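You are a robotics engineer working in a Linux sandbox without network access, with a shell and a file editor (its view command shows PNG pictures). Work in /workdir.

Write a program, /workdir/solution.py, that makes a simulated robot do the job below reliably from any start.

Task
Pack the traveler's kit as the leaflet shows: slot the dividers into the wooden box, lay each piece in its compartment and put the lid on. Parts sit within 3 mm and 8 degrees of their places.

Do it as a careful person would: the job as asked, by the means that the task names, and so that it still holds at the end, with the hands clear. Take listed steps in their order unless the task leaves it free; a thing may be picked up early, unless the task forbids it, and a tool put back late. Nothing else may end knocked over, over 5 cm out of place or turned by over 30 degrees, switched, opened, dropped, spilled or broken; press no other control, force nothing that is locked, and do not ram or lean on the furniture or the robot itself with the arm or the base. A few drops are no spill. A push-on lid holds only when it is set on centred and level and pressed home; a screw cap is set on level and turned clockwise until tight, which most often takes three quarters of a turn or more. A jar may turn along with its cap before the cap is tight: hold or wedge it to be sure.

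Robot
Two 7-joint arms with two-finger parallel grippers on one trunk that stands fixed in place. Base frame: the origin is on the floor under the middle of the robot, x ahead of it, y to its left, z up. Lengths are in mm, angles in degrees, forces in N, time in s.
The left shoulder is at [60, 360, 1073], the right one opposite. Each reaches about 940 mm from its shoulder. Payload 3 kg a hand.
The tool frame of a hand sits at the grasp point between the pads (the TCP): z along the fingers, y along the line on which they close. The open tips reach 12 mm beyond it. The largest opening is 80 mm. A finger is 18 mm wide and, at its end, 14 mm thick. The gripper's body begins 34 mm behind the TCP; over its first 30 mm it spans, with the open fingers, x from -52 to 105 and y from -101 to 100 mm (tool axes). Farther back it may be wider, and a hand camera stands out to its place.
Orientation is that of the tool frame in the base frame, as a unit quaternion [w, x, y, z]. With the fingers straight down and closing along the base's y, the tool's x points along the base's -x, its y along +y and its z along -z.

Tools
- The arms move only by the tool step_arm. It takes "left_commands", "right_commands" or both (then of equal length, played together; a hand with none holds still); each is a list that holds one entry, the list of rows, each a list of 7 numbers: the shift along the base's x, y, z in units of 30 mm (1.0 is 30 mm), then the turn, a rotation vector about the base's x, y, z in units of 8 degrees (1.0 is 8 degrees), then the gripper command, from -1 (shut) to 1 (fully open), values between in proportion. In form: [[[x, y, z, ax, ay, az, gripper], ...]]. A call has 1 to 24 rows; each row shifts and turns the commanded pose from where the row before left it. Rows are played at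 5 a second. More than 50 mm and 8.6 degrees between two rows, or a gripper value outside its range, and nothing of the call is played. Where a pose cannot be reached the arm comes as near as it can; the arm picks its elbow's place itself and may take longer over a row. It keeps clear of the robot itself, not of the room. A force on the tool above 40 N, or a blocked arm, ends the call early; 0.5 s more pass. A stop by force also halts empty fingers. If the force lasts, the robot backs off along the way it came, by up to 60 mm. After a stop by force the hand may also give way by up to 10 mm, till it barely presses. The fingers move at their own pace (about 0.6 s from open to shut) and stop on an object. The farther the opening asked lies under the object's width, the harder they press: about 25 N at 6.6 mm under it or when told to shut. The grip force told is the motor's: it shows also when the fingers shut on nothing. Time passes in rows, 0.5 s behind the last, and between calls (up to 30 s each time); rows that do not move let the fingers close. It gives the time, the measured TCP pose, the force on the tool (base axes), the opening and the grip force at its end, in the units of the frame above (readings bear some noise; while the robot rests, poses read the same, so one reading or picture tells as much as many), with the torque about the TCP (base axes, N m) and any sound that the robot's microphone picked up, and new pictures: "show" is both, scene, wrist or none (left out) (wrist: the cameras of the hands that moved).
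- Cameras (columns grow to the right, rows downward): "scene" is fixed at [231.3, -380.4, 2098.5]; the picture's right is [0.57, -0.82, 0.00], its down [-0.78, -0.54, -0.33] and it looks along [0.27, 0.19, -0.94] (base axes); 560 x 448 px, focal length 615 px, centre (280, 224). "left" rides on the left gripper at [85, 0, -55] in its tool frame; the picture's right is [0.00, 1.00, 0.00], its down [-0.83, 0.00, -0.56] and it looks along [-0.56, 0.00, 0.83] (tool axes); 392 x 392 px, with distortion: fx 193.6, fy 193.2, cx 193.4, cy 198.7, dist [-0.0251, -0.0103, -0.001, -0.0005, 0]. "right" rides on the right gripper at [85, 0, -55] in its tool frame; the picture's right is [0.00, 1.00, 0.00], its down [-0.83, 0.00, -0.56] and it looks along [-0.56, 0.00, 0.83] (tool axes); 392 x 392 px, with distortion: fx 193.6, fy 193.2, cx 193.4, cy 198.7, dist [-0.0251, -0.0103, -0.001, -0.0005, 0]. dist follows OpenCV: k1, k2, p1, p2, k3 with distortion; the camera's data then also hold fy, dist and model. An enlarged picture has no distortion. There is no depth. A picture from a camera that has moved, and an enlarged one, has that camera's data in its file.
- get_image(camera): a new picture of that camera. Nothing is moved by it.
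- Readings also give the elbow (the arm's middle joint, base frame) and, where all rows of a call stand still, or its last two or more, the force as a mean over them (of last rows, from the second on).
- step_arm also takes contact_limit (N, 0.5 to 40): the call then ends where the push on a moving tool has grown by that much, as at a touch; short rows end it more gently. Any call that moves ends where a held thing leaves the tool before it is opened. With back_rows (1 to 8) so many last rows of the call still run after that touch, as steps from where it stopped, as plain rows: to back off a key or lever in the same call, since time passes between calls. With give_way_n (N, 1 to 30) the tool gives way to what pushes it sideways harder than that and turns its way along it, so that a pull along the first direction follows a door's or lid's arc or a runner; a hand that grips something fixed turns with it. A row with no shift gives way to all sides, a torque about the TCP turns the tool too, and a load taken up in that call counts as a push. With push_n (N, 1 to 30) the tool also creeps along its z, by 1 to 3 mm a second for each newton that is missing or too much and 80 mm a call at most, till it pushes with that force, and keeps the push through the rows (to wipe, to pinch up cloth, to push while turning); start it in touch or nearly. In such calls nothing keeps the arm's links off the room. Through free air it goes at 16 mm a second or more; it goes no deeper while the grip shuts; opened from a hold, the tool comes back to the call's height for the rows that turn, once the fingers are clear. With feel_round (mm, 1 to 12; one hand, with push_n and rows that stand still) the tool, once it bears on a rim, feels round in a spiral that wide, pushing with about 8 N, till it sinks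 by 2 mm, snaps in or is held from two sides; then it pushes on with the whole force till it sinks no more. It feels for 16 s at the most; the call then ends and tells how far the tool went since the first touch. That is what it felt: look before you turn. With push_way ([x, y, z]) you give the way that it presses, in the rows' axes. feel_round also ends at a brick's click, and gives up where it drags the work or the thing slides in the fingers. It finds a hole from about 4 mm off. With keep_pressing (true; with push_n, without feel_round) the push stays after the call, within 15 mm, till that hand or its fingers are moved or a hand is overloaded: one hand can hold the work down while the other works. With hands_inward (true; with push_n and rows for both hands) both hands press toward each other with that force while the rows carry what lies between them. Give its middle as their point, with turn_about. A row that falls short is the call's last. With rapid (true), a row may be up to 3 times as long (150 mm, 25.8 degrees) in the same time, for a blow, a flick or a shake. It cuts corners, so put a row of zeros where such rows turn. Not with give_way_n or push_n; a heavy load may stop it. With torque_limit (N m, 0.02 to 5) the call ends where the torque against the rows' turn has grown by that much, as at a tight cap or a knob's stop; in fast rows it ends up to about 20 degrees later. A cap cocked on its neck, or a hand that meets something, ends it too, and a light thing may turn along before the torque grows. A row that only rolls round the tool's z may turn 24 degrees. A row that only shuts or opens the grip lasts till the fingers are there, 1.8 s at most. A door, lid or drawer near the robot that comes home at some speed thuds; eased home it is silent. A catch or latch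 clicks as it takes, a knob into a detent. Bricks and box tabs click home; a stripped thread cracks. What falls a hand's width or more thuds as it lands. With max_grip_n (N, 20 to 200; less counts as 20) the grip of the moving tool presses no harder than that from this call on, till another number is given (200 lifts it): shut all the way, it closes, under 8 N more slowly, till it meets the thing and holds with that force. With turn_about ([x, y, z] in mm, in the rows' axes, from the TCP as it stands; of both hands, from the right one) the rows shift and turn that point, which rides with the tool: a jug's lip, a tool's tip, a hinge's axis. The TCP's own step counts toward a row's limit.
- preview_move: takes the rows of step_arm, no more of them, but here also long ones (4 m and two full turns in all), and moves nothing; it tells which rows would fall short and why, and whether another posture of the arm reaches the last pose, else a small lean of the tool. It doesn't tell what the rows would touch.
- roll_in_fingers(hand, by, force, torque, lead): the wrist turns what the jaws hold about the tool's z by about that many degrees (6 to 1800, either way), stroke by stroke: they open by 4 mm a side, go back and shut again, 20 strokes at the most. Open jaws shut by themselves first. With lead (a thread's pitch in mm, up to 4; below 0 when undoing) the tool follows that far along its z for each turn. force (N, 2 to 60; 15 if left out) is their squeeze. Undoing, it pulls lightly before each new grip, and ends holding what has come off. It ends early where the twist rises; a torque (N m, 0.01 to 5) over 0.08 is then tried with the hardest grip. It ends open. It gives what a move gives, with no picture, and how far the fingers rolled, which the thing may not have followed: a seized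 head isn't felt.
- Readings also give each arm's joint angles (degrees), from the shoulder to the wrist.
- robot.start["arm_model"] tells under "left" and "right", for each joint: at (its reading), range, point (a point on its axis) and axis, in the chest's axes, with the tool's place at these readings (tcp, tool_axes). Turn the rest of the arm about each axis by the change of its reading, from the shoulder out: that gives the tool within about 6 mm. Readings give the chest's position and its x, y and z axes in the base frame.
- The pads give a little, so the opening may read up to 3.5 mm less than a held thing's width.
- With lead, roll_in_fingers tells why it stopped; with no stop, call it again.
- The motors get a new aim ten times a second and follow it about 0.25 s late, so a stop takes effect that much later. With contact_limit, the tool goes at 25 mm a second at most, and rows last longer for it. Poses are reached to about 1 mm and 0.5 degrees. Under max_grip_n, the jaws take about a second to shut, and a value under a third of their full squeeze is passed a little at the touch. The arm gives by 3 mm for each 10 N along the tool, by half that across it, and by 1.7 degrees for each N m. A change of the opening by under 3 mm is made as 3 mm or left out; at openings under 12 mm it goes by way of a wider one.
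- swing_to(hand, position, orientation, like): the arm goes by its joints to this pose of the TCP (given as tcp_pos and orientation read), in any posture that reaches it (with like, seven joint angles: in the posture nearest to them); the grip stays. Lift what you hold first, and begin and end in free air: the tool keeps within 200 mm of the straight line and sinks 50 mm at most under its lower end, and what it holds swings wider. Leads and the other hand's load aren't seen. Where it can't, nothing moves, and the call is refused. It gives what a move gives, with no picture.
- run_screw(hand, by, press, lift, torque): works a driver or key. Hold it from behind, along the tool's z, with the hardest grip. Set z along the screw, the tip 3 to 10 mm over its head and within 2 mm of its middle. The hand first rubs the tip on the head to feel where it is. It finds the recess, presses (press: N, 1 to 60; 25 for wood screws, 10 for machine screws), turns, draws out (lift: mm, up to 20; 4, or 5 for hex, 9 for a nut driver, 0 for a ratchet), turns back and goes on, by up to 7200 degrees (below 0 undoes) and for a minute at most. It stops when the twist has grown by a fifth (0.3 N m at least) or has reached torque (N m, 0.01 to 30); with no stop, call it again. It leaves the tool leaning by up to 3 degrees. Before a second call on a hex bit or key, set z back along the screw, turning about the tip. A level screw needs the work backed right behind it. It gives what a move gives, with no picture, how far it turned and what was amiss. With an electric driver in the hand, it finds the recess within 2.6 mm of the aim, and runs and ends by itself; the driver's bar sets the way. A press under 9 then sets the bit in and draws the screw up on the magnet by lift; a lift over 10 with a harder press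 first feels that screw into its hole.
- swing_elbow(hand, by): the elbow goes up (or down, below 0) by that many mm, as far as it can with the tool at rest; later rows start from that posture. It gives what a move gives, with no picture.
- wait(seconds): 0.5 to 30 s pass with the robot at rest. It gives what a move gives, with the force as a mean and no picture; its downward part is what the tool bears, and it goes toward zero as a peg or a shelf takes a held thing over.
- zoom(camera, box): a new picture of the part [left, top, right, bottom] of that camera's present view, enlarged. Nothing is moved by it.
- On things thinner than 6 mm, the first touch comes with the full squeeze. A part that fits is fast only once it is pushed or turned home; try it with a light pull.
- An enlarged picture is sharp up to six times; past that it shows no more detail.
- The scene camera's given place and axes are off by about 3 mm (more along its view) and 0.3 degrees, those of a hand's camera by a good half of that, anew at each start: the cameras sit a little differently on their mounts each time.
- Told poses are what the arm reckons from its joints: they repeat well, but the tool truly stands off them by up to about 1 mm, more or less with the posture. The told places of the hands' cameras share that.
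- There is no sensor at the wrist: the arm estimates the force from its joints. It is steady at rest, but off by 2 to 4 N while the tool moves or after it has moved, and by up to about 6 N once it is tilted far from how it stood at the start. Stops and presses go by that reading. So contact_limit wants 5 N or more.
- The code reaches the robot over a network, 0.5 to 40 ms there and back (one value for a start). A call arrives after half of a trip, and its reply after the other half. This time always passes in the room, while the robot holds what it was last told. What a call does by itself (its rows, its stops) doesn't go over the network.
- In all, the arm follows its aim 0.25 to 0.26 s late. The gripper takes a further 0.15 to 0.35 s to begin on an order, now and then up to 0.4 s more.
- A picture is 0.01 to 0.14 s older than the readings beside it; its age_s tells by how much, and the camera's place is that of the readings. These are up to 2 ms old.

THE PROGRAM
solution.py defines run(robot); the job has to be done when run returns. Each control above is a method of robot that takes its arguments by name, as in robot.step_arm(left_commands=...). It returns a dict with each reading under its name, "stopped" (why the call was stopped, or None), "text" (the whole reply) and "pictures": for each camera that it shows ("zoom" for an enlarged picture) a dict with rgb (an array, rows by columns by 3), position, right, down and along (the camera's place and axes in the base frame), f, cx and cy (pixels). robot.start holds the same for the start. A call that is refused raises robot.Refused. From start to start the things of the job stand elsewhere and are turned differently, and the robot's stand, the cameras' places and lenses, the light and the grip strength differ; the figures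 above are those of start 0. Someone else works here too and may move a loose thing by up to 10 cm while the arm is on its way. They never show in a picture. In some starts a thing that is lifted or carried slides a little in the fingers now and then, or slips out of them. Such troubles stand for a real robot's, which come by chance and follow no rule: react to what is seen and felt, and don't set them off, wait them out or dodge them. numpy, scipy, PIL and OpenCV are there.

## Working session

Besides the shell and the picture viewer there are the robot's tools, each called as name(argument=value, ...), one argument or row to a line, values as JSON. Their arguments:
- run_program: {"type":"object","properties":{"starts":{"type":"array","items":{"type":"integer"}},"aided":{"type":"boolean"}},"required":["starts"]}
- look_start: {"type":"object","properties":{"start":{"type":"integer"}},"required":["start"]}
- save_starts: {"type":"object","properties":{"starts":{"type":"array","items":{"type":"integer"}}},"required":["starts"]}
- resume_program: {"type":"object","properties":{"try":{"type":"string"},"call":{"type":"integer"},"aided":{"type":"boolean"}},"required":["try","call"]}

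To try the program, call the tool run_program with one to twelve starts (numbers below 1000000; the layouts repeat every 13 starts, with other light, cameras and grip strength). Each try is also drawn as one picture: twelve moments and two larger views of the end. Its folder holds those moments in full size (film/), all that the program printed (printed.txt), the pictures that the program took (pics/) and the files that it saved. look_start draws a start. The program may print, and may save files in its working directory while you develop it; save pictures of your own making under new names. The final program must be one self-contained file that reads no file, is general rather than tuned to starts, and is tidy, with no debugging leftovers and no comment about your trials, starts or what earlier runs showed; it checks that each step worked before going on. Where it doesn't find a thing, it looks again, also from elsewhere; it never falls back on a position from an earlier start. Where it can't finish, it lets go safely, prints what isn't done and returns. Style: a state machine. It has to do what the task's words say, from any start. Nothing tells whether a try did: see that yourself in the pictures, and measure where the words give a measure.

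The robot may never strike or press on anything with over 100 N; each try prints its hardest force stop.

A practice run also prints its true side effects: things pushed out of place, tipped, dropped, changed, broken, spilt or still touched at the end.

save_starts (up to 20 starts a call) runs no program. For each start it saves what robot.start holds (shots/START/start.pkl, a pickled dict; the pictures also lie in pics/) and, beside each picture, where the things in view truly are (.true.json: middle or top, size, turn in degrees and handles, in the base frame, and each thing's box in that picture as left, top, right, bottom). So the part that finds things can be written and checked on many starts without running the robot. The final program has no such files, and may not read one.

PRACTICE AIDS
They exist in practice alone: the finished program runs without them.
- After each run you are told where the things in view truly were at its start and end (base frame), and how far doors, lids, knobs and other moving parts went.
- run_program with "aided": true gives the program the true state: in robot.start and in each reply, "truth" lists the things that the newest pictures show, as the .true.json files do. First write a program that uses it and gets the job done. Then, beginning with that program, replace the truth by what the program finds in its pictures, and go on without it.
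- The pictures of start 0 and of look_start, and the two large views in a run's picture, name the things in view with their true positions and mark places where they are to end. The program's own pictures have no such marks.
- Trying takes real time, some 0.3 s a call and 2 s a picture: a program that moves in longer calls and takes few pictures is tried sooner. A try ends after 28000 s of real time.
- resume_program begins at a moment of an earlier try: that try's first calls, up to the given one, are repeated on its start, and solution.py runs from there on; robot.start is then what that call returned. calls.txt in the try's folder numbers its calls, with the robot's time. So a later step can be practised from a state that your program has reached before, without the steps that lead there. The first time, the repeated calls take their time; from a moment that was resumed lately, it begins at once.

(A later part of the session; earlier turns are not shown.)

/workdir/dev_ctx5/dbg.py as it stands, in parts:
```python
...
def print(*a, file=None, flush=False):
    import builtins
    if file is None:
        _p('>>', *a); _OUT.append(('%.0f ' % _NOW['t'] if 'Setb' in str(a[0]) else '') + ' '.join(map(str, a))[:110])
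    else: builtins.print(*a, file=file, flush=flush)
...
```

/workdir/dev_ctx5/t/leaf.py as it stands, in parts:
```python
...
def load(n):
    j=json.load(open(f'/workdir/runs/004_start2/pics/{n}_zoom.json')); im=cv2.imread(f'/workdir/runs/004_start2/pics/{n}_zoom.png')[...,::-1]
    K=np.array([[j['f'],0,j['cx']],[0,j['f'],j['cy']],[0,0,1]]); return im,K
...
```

```bash
cd /workdir; cat dev/t/ev.py; cat dev/dbg.py
```

```text
# ev.py RUNPREFIX : first and last measured offsets, and the true ones (aided runs)
exec(open('/workdir/dev/t/refit.py').read().split("\nif __name__")[0])
import re
for d in sorted(glob.glob(f'/workdir/runs/{sys.argv[1]}*')):
    L=pickle.load(open(d+'/log.pkl','rb')); txt=open(d+'/log.txt').read()
    out=[]
    boxes=[f for f in L['fits'] if f['name']=='box' and f['q']>.55]
    for n in PIECES:
        offs=re.findall(r'([\d.]+)\s+off '+n+r' \[\s*(\S+)\s+(\S+)\s+\S+\s*\] (\S+)',txt)
        if not offs: continue
        s=n[:4]+' '+'>'.join('%.1f,%.1f'%(float(o[1]),float(o[2])) for o in ([offs[0],offs[-1]] if len(offs)>1 else offs))
        t1=float(offs[-1][0]); P=[p for p in L['pics'] if abs(p['t']-t1)<.06 and p['truth']]
        if P:
            T={t['name']:t for p in P for t in p['truth'] if 'size' in t}
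            b=[f for f in boxes if abs(L['pics'][f['views'][0]]['t']-t1)<.06]
            if TN[n] in T and 'keepsake box' in T and b:
                B=frame((*T['keepsake box']['centre'][:2],740),yaw_of(b[-1]['out']))
                o=apply(inverse(B@PLACES[n]),T[TN[n]]['centre'])
                s+=' T%.1f,%.1f'%(o[0],o[1])+('' if 'tape' in n else '/%d'%wrap(T[TN[n]]['yaw']-yaw_of(B)))
        out.append(s)
    print(d[-10:],' | '.join(out))


# ======== development logging ========
import pickle, traceback, time as _time
_LOG = {'pics': [], 'fits': []}
_NOW = {'truth': None, 't': 0}
_f = open('log.txt', 'w')
def _p(*a):
    print('%6.1f' % _NOW['t'], *a, file=_f, flush=True)
_TN = {'box':'keepsake box','lid':'keepsake box lid','divider rest':'divider rest','key rest':'key rest','long divider':'long divider','first short divider':'short divider','second short divider':'short divider','bee tin':'bee seal tin','tree tin':'tree seal tin','teal tape':'teal washi tape','stamp box':'postage stamp box','pink tickets':'pink ticket bundle','manila tags':'manila tag bundle','red tape':'red washi tape','key':'little brass key'}
_OUT = []
_INJ = []
def print(*a, file=None, flush=False):
    import builtins
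    if file is None:
        _p('>>', *a); _OUT.append(('%.0f ' % _NOW['t'] if 'Setb' in str(a[0]) else '') + ' '.join(map(str, a))[:110])
    else: builtins.print(*a, file=file, flush=flush)
class _Spy:
    def __init__(s, r): s.r = r; s.start = r.start; s.Refused = r.Refused; s.n = 0
    def __getattr__(s, k):
        def call(**kw):
            P = _NOW.get('P')
            if k == 'step_arm' and P is not None and P.held is not None and _INJ and P.name == _INJ[0][0] and _NOW['state'] == _INJ[0][1]:
                _INJ[0][2] -= len(kw[P.arm.hand + '_commands'][0])
                if _INJ[0][2] <= 0:
                    h = P.arm.hand + '_commands'; rows = kw[h][0]; rows = rows[:max(len(rows) + _INJ[0][2], 1)]
                    _p('INJECT', _INJ.pop(0)); w = P.arm.width
                    s.r.step_arm(**{h: [rows + [[0] * 6 + [(w + 9) / 40 - 1]] * 3]})
                    rep = s.r.step_arm(**{h: [[[0] * 6 + [-1]] * 3]}); s.n += 2
                    rep['stopped'] = 'the held thing left the tool'; _NOW['t'] = rep['t']
                    return rep
            try: rep = getattr(s.r, k)(**kw); s.n += 1
            except s.Refused as e: _p('REFUSED', k, e); raise
            _NOW['t'] = rep.get('t', _NOW['t'])
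            if rep.get('truth'): _NOW['truth'] = rep['truth']
            if k not in ('zoom', 'preview_move'):
                h = kw.get('hand') or ('left' if 'left_commands' in kw else 'right')
                rows = kw.get(h + '_commands', [[]])[0]
                w, x, y, z = rep[h + '_orientation']; R = Rotation.from_quat([x, y, z, w]).as_matrix()
                _p(f"#{s.n} {k[:5]} {h[0]} n{len(rows)}", rep[h + '_tcp_pos'], 'yaw %.1f lean %.1f' % (np.degrees(np.arctan2(-R[0, 1], R[1, 1])), lean_of(R)), 'w', rep[h + '_width'], 'F', rep[h + '_ft_force'], 'q', np.round([*rep[h + '_joint angles'], rep[h + '_elbow'][1]]).astype(int).tolist(), {a: b for a, b in kw.items() if 'commands' not in a and a not in ('hand', 'position', 'orientation', 'like')} or '', rep['stopped'] or ('SHORT ' + rep['text'].split('as the arm can')[1][:90] if 'out of reach' in rep['text'] else ''), [l for l in rep['text'].split('\n') if 'sound' in l or 'heard' in l] or '')
            return rep
        return call
_vi = View.__init__
def _vinit(s, picture, tool, opening, mount):
    _vi(s, picture, tool, opening, mount); s.id = len(_LOG['pics'])
    d = {k: v for k, v in picture.items() if k != 'rgb'}
    d.update(png=cv2.imencode('.png', picture['rgb'])[1], tcp=tool[:3, 3].copy(), R=tool[:3, :3].copy(), w=opening, truth=_NOW['truth'], t=_NOW['t'])
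    _LOG['pics'].append(d)
View.__init__ = _vinit
_fit = fit
_QUIET = [0]
def _tr(name, pose, views):
    c = apply(pose, (0, 0, KINDS[name].size[2] / 2))
    L = [t for t in (_LOG['pics'][views[-1].id]['truth'] or []) if t['name'] == _TN.get(name) and 'size' in t]
    if not L: return ''
    t = min(L, key=lambda t: np.linalg.norm(c - t['centre']))
    return 'err %s %.1f tilt %s' % (np.round(c - t['centre'], 1), wrap(yaw_of(pose) - t['yaw']), t['tilt'])
def _rec(kind, views, name, pose, out, q, a, k):
    _LOG['fits'].append(dict(kind=kind, name=name, views=[v.id for v in views], mount=views[0].mount.copy(), init=pose, out=out, q=q, a=a, k=k))
    d = inverse(pose) @ out
    _p(f"  {kind}{len(_LOG['fits'])-1} {name} v{[v.id for v in views]} q{q:.2f}", np.round(out[:3, 3], 1), '%.1f/%.1f' % (yaw_of(out), lean_of(out)), 'moved', np.round(d[:3, 3], 1), '%.1f' % yaw_of(d), _tr(name, out, views))
def fit(views, name, pose, *a, **k):
    out, q = _fit(views, name, pose, *a, **k)
    if not _QUIET[0]: _rec('fit', views, name, pose, out, q, a, k)
    return out, q
_fh = fit_held
def fit_held(views, name, tool, held, *a, **k):
    out, q = _fh(views, name, tool, held, *a, **k)
    _rec('held', views, name, tool @ held, tool @ out, q, a, k)
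    _LOG['fits'][-1].update(tool=tool, held=held)
    d = out @ inverse(held); _p('     slip xyz', np.round(d[:3, 3], 1), 'pitch %.1f' % rotation_vector(d[:3, :3])[1])
    return out, q
_identify = identify
def identify(views, name, pose, *a, **k):
    _QUIET[0] += 1
    try: out, q = _identify(views, name, pose, *a, **k)
    finally: _QUIET[0] -= 1
    _rec('ident', views, name, pose, out, q, a, k)
    return out, q
_fd = Packer.find_dividers
def _find(s, *a, **k):
    _QUIET[0] += 1
    try: r = _fd(s, *a, **k)
    finally: _QUIET[0] -= 1
    _p('  dividers', {n[:5]: np.round([*p[:2, 3], yaw_of(p)]).tolist() for n, p in r.items()}); return r
Packer.find_dividers = _find
_rum = rummage
def rummage(views, name, start, *a):
    _QUIET[0] += 1
    try: out, q = _rum(views, name, start, *a)
    finally: _QUIET[0] -= 1
    _rec('rummage', views, name, start, out, q, a, {})
    return out, q
_es = end_sign
def end_sign(views, name, pose):
    v = _es(views, name, pose); _p('  sign', name, round(v, 3)); return v
_cal = calibrate
def calibrate(views, name, pose):
    r = _cal(views, name, pose); _p('  cal', np.round(r[1][:3, 3], 2), np.round(rotation_vector(r[1][:3, :3]), 2), round(r[2], 2), _tr(name, r[0], views)); return r
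def _wrap_state(n):
    f = getattr(Packer, n)
    def g(s):
        _p('STATE', n, s.name or ''); _NOW['P'] = s; _NOW['state'] = n
        try: return f(s)
        except Setback as e: _p('SETBACK', e); raise
    g.__name__ = n; setattr(Packer, n, g)
_src = [n for n in Packer.__dict__ if callable(Packer.__dict__[n]) and Packer.__dict__[n].__code__.co_argcount == 1 and not (Packer.__dict__[n].__code__.co_flags & 12) and n not in ('park','glance','packed','follow_piece','follow_divider','place_of_held','hover','set_down','line_up','box_stands') and not n.startswith('_')]
for _n in _src: _wrap_state(_n)
MOST_SETBACKS = 6
_mp = Packer.measure_packed
def _mp2(s, name, place):
    off = _mp(s, name, place)
    if off is None: print(name[:6], 'unseen')
    else:
        _p('  off', name, off[:3, 3].round(1), '%.1f lean %.1f' % (yaw_of(off), lean_of(off)))
        if name in PIECES and (np.hypot(*off[:2, 3]) > 1.95 or abs(yaw_of(off)) > 5.2): print('%.0f' % _NOW['t'], name[:4], off[:2, 3].round(1), round(yaw_of(off)))
    return off
Packer.measure_packed = _mp2
_run = run
def run(robot):
    import builtins
    t0 = _time.process_time()
    try: (globals().get('experiment') or _run)(_Spy(robot))
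    except Exception:
        _p(traceback.format_exc()); _OUT.append(traceback.format_exc()[-300:])
    finally:
        pickle.dump(_LOG, open('log.pkl', 'wb'))
        builtins.print('\n'.join(_OUT)[-1200:]); builtins.print('pics', len(_LOG['pics']), 'cpu %.0f' % (_time.process_time() - t0))
```

```bash
cd /workdir && ls runs | tail -12; ls runs/027_start48; cat runs/027_start48/printed.txt | head -30; ls shots | head -50; cat start0/pics/000_scene.true.json 2>/dev/null | head -c 1500; ls start0 start0/pics
```

```text
024_start19
025_start19
026_start26
026_start28
026_start35
026_start37
026_start40
026_start46
027_start31
027_start36
027_start38
027_start48
calls.txt
film
film.png
log.pkl
log.txt
pics
printed.txt
solution.py
594 tree [0.6 2.1] -1
pics 128 cpu 18
0
1
10
11
12
13
14
15
16
17
18
19
2
3
4
5
6
7
8
9
start0:
pics

start0/pics:
000_left.json
000_left.png
000_right.json
000_right.png
000_scene.json
000_scene.png
```

View /workdir/start0/pics/000_scene.png

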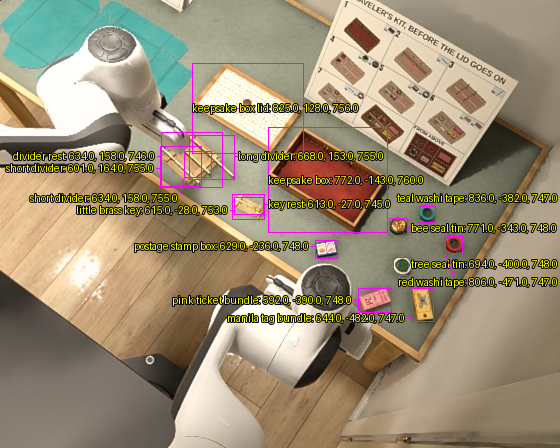

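```bash
cd /workdir && ls shots/0 shots/0/pics; python3 -c "
import json,glob
for f in glob.glob('shots/0/pics/*scene*.true.json'):
    d=json.load(open(f))
    L=d if isinstance(d,list) else d.get('things',d)
    for t in L: print(json.dumps(t)[:260])
"
```

```text
shots/0:
pics
start.pkl

shots/0/pics:
000_left.json
000_left.png
000_left.true.json
000_right.json
000_right.png
000_right.true.json
000_scene.json
000_scene.png
000_scene.true.json
{"name": "keepsake box", "centre": [772.0, -143.0, 760.0], "size": [237.0, 147.0, 40.0], "yaw": -89.0, "tilt": 0, "foot_top_z": [740.0, 780.0], "box": [268, 127, 387, 232]}
{"name": "long divider", "centre": [668.0, 153.0, 755.0], "size": [224.0, 3.0, 22.0], "yaw": -99.0, "tilt": 0, "foot_top_z": [744.0, 766.0], "box": [189, 135, 234, 179]}
{"name": "short divider", "centre": [601.0, 164.0, 755.0], "size": [134.0, 3.0, 22.0], "yaw": -99.0, "tilt": 0, "foot_top_z": [744.0, 766.0], "box": [160, 146, 201, 186]}
{"name": "short divider", "centre": [634.0, 158.0, 755.0], "size": [134.0, 3.0, 22.0], "yaw": -99.0, "tilt": 0, "foot_top_z": [744.0, 766.0], "box": [184, 151, 211, 177]}
{"name": "bee seal tin", "centre": [771.0, -343.0, 748.0], "size": [40.0, 40.0, 16.0], "yaw": 51.0, "tilt": 0, "foot_top_z": [740.0, 756.0], "box": [389, 218, 407, 235]}
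{"name": "tree seal tin", "centre": [694.0, -400.0, 748.0], "size": [40.0, 40.0, 16.0], "yaw": 107.0, "tilt": 0, "foot_top_z": [740.0, 756.0], "box": [393, 257, 411, 275]}
{"name": "teal washi tape", "centre": [836.0, -382.0, 747.0], "size": [35.0, 35.0, 15.0], "yaw": -91.0, "tilt": 0, "foot_top_z": [740.0, 755.0], "box": [419, 206, 435, 222]}
{"name": "postage stamp box", "centre": [629.0, -236.0, 748.0], "size": [46.0, 33.0, 16.0], "yaw": -45.0, "tilt": 0, "foot_top_z": [740.0, 756.0], "box": [315, 240, 337, 258]}
{"name": "pink ticket bundle", "centre": [592.0, -390.0, 748.0], "size": [64.0, 32.0, 16.0], "yaw": 144.0, "tilt": 0, "foot_top_z": [740.0, 756.0], "box": [358, 288, 391, 312]}
{"name": "manila tag bundle", "centre": [644.0, -482.0, 747.0], "size": [70.0, 35.0, 15.0], "yaw": 40.0, "tilt": 0, "foot_top_z": [740.0, 755.0], "box": [411, 288, 433, 321]}
{"name": "red washi tape", "centre": [806.0, -471.0, 747.0], "size": [35.0, 35.0, 15.0], "yaw": -8.0, "tilt": 0, "foot_top_z": [740.0, 755.0], "box": [445, 236, 462, 253]}
{"name": "little brass key", "centre": [615.0, -28.0, 753.0], "size": [78.0, 20.0, 6.0], "yaw": -84.0, "tilt": 0, "foot_top_z": [751.0, 756.0], "box": [234, 197, 263, 214]}
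{"name": "keepsake box lid", "centre": [825.0, 128.0, 756.0], "size": [237.0, 147.0, 32.0], "yaw": -89.0, "tilt": 0, "foot_top_z": [740.0, 772.0], "box": [192, 63, 303, 153]}
{"name": "divider rest", "centre": [634.0, 158.0, 746.0], "size": [110.0, 100.0, 12.0], "yaw": -99.0, "tilt": 0, "foot_top_z": [740.0, 752.0], "box": [161, 132, 222, 187]}
{"name": "key rest", "centre": [613.0, -27.0, 745.0], "size": [70.0, 32.0, 11.0], "yaw": -84.0, "tilt": 0, "foot_top_z": [740.0, 751.0], "box": [232, 194, 264, 219]}
{"name": "teal box left front ear", "centre": [607.0, 387.0, 741.0], "handles": [[618.0, 365.0, 741.0]], "moves": "turns", "axis": [-1.0, 0.0, 0.0], "pivot": [606.0, 417.0, 741.0], "now": -0.0, "shut_open": [90.0, 0.0]}
```

```bash
cd /workdir && ls pics | head; ls view | head -60; ls runs | head -12; for d in runs/001* runs/002* runs/003*; do echo $d; ls $d/pics | wc -l; done; ls dev dev/t
```

```text
a.png
b.png
lay0.png
lay1.png
lay2.png
m0.png
m1.png
m2.png
002_start2
003_start2
004_start2
005_start2
006_start2
007_start3
008_start0
008_start1
008_start10
008_start11
008_start2
008_start3
runs/001*
0
runs/002_start2
26
runs/003_start2
38
dev:
build.sh
d2.pkl
d3.pkl
d4.pkl
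dbg.py
e1.py
e2.py
e3.py
e4.py
e5.py
e6.py
layouts.py
mont.py
p0.py
p1.py
p2.py
p3.py
p4.py
p5.py
p5_old.txt
t
x0.py
x1.py
x2.py
x3.py
x4.py

dev/t:
bend.py
bias.py
box.py
boxreg.py
col.py
dims.py
dims2.py
dims3.py
dims4.py
dims5.py
ed.py
ev.py
heldturn.py
heldturn2.py
key.py
key2.py
key3.py
key4.py
leaf.py
lg.sh
lib.py
near.py
path.py
plan.py
planall.sh
pv.py
q.py
q6.py
q7.py
qs.py
qs2.py
qs3.py
refit.py
seal.py
seal2.py
shapes.py
shapes2.py
show.py
simplan.py
surv.py
svreg.py
track.py
wall.py
wid.py
wr.pyls: cannot access 'runs/001*/pics': No such file or directory
```

```bash
cd /workdir && cat dev/t/leaf.py; cat dev/e1.py | head -40; ls runs/002_start2/pics; cat dev/t/key4.py | head -40
```

```text
import sys,glob,cv2,json,numpy as np
from scipy.optimize import minimize
def load(n):
    j=json.load(open(f'/workdir/runs/004_start2/pics/{n}_zoom.json')); im=cv2.imread(f'/workdir/runs/004_start2/pics/{n}_zoom.png')[...,::-1]
    K=np.array([[j['f'],0,j['cx']],[0,j['f'],j['cy']],[0,0,1]]); return im,K
im,K=load('005')
src=np.float32([[118.5,-73.5],[-118.5,-73.5],[-118.5,73.5],[118.5,73.5]])
dst=(np.float32([(98,123),(705,146),(703,523),(77,509)])+.5)/2-.5
g=im.mean(2).astype(np.float32)
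def samp(g,H,P):
    u=cv2.perspectiveTransform(np.float32(P)[None],H); return cv2.remap(g,u,None,cv2.INTER_CUBIC)[0]
t=np.linspace(.05,.95,200)[:,None]
P=np.vstack([src[i]*(1-t)+src[(i+1)%4]*t for i in range(4)])
S=7
X,Y=np.meshgrid(np.arange(-122,122,1/S),np.arange(77,-77,-1/S))
H=cv2.getPerspectiveTransform(src,dst)
out=np.zeros((*X.shape,3),np.uint8)
for n in ('005','006','007','008','009'):
    i2,K2=load(n); H2=K2@np.linalg.inv(K)@H
    u=cv2.perspectiveTransform(np.float32(np.stack([X,Y],-1)),H2)
    ok=((u>1)&(u<390)).all(-1); r=cv2.remap(i2,u,None,cv2.INTER_CUBIC)
    out[ok]=r[ok]
G=np.log(out.mean(2)+10)
def prof(axis,c0,c1):
    if axis=='x': p=G[(Y[:,0]>c0)&(Y[:,0]<c1)].mean(0); c=X[0]
    else: p=G[:,(X[0]>c0)&(X[0]<c1)].mean(1); c=Y[:,0]
    d=cv2.GaussianBlur(p[None],(0,0),6)[0]-cv2.GaussianBlur(p[None],(0,0),1.2)[0]
    i=[k for k in range(1,len(d)-1) if d[k]>d[k-1] and d[k]>=d[k+1] and d[k]>0.06]
    print(axis,c0,c1,np.round(c[i],1).tolist())
prof('x',-35.5,-33.5);prof('x',-50,-48);prof('x',-21,-19);prof('x',33,36);prof('x',45,48)
prof('y',-81,-78);prof('y',-12,-9);prof('y',10,11.5);prof('y',50,52);prof('y',38.5,39.5);prof('y',99,101)
cv2.imwrite('/workdir/view/a.png',(255*(out[...,::-1]/255.)**.7).astype(np.uint8))
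def run(robot):
    a=A(robot)
    for P,t in (([850,-360,760],0),([860,-360,760],0),([900,-360,760],0),([900,-360,760],20),([933,-458,757],35),([911,-113,757],40),([911,-113,757],48)):
        az=np.degrees(np.arctan2(P[1]+360,P[0]-60))
        R=Rz(az)@Ry(-t)@DOWN
        r=robot.preview_move(right_commands=[a.rows('right',P,R,step=100,ang=20)])
        print(P,t,r['text'], [k for k in r])
    a.go('right',[700,-170,960],Ry(-22)@DOWN,show='both')
    a.go('right',[840,-170,900],Ry(-28)@DOWN,show='both')
    for y in range(0,392-97,98):
        for x in range(0,392-97,98):
            if y<290: robot.zoom(camera='right',box=[x,y,x+98,y+98])
000_left.json
000_left.png
000_right.json
000_right.png
000_scene.json
000_scene.png
001_zoom.json
001_zoom.png
002_zoom.json
002_zoom.png
003_zoom.json
003_zoom.png
004_zoom.json
004_zoom.png
005_zoom.json
005_zoom.png
006_zoom.json
006_zoom.png
007_zoom.json
007_zoom.png
008_zoom.json
008_zoom.png
009_zoom.json
009_zoom.png
010_zoom.json
010_zoom.png
exec(open('/workdir/dev/t/key2.py').read().split("\nif __name__")[0])
rng=np.random.default_rng(1)
for v,t,f,r in C:
    o=[]
    for k in range(3):
        p,q=identify([v],'key',tp(t)@frame((*rng.uniform(-5,5,2),0),rng.uniform(-6,6)+180*(k%2)),7); d=inverse(tp(t))@p
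        o.append('%.2f %s'%(q,np.round([*d[:2,3],yaw_of(d)],1)))
    p,q=fit([v],'key',tp(t)@frame(yaw=180),7,8)
    print(r,int(t['centre'][2]),*o,'wrong way %.2f'%q)
```

```bash
cd /workdir && python3 dev/t/leaf.py && python3 - <<'E'
import cv2,numpy as np
im=cv2.imread('/workdir/view/a.png'); S=7
def px(x,y): return int(round((x+122)*S)),int(round((77-y)*S))
for x in (69-38,69,69+38): cv2.line(im,px(x,-10),px(x,-20),(0,255,0),1); cv2.line(im,px(x,-50),px(x,-60),(0,255,0),1)
for y in (-34.5-9,-34.5,-34.5+9): cv2.line(im,px(110,y),px(116,y),(0,255,0),1); cv2.line(im,px(24,y),px(29,y),(0,255,0),1)
cv2.imwrite('/workdir/view/b.png',im)
print(im.shape)
E
```

```text
x -35.5 -33.5 [-118.1, -112.1, -99.0, -94.9, -93.1, -91.3, -89.9, -80.4, -78.6, -75.7, -68.0, -65.9, -62.1, -59.3, -46.1, -42.9, -33.0, -30.3, -27.1, -23.9, -17.9, -13.1, -9.9, -9.1, -5.9, -0.1, 2.4, 4.3, 7.9, 11.1, 13.0, 22.7, 26.0, 32.4, 80.6, 82.0, 83.0, 93.3, 95.1, 101.9, 104.6, 107.6, 112.7, 118.7]
x -50 -48 [-118.0, -112.0, -92.9, -85.6, -72.7, -64.6, -46.0, -42.7, -32.9, 13.1, 21.0, 22.7, 26.0, 34.4, 52.0, 101.9, 104.4, 107.6, 112.7, 118.7]
x -21 -19 [-118.1, -112.1, -93.1, -83.9, -65.1, -46.1, -42.9, -33.0, 13.0, 20.1, 22.7, 26.0, 34.3, 52.0, 101.7, 104.4, 112.7, 118.7]
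x 33 36 [-118.1, -112.0, -99.4, -97.6, -96.0, -93.0, -91.4, -89.9, -84.7, -81.3, -76.9, -72.9, -68.1, -66.7, -65.9, -62.0, -60.6, -58.1, -46.1, -42.9, -27.4, -22.3, 2.4, 7.7, 22.9, 26.1, 37.6, 40.4, 101.7, 113.0, 118.9]
x 45 48 [-118.1, -112.1, -93.3, -84.6, -73.6, -65.7, -61.7, -46.1, -42.9, -23.6, 3.4, 22.9, 26.1, 37.6, 101.7, 112.9, 118.9]
y -81 -78 [73.6, 67.4, 54.7, 53.1, 51.4, 48.6, 46.9, 45.3, 41.0, 37.9, 34.4, 32.1, 29.6, 26.7, 23.7, 22.3, 21.4, 17.9, 16.0, 13.6, 1.6, -1.6, -14.7, -18.9, -21.7, -23.6, -26.1, -33.1, -35.3, -37.1, -43.9, -46.7, -48.0, -51.0, -54.4, -67.4, -73.4]
y -12 -9 [73.6, 67.6, 52.0, 46.9, 22.1, 17.0, 1.6, -1.6, -17.9, -21.7, -48.0, -50.9, -67.3, -73.3]
y 10 11.5 [73.4, 67.4, 1.6, -1.6, -17.9, -21.7, -47.9, -51.0, -67.3, -73.3]
y 50 52 [73.4, 67.4, 50.7, 18.4, 1.4, -1.6, -13.9, -17.0, -32.6, -36.6, -52.1, -67.4, -73.4]
y 38.5 39.5 [73.4, 67.4, 65.3, 50.7, 18.4, 1.4, -1.6, -14.3, -17.0, -32.6, -36.3, -40.4, -42.4, -52.1, -67.4, -73.4]
y 99 101 [73.4, 67.4, 50.7, 18.3, 1.6, -1.6, -12.3, -17.0, -20.4, -25.7, -27.0, -28.4, -40.9, -43.4, -49.4, -52.1, -67.3, -73.3]
(1078, 1708, 3)
```

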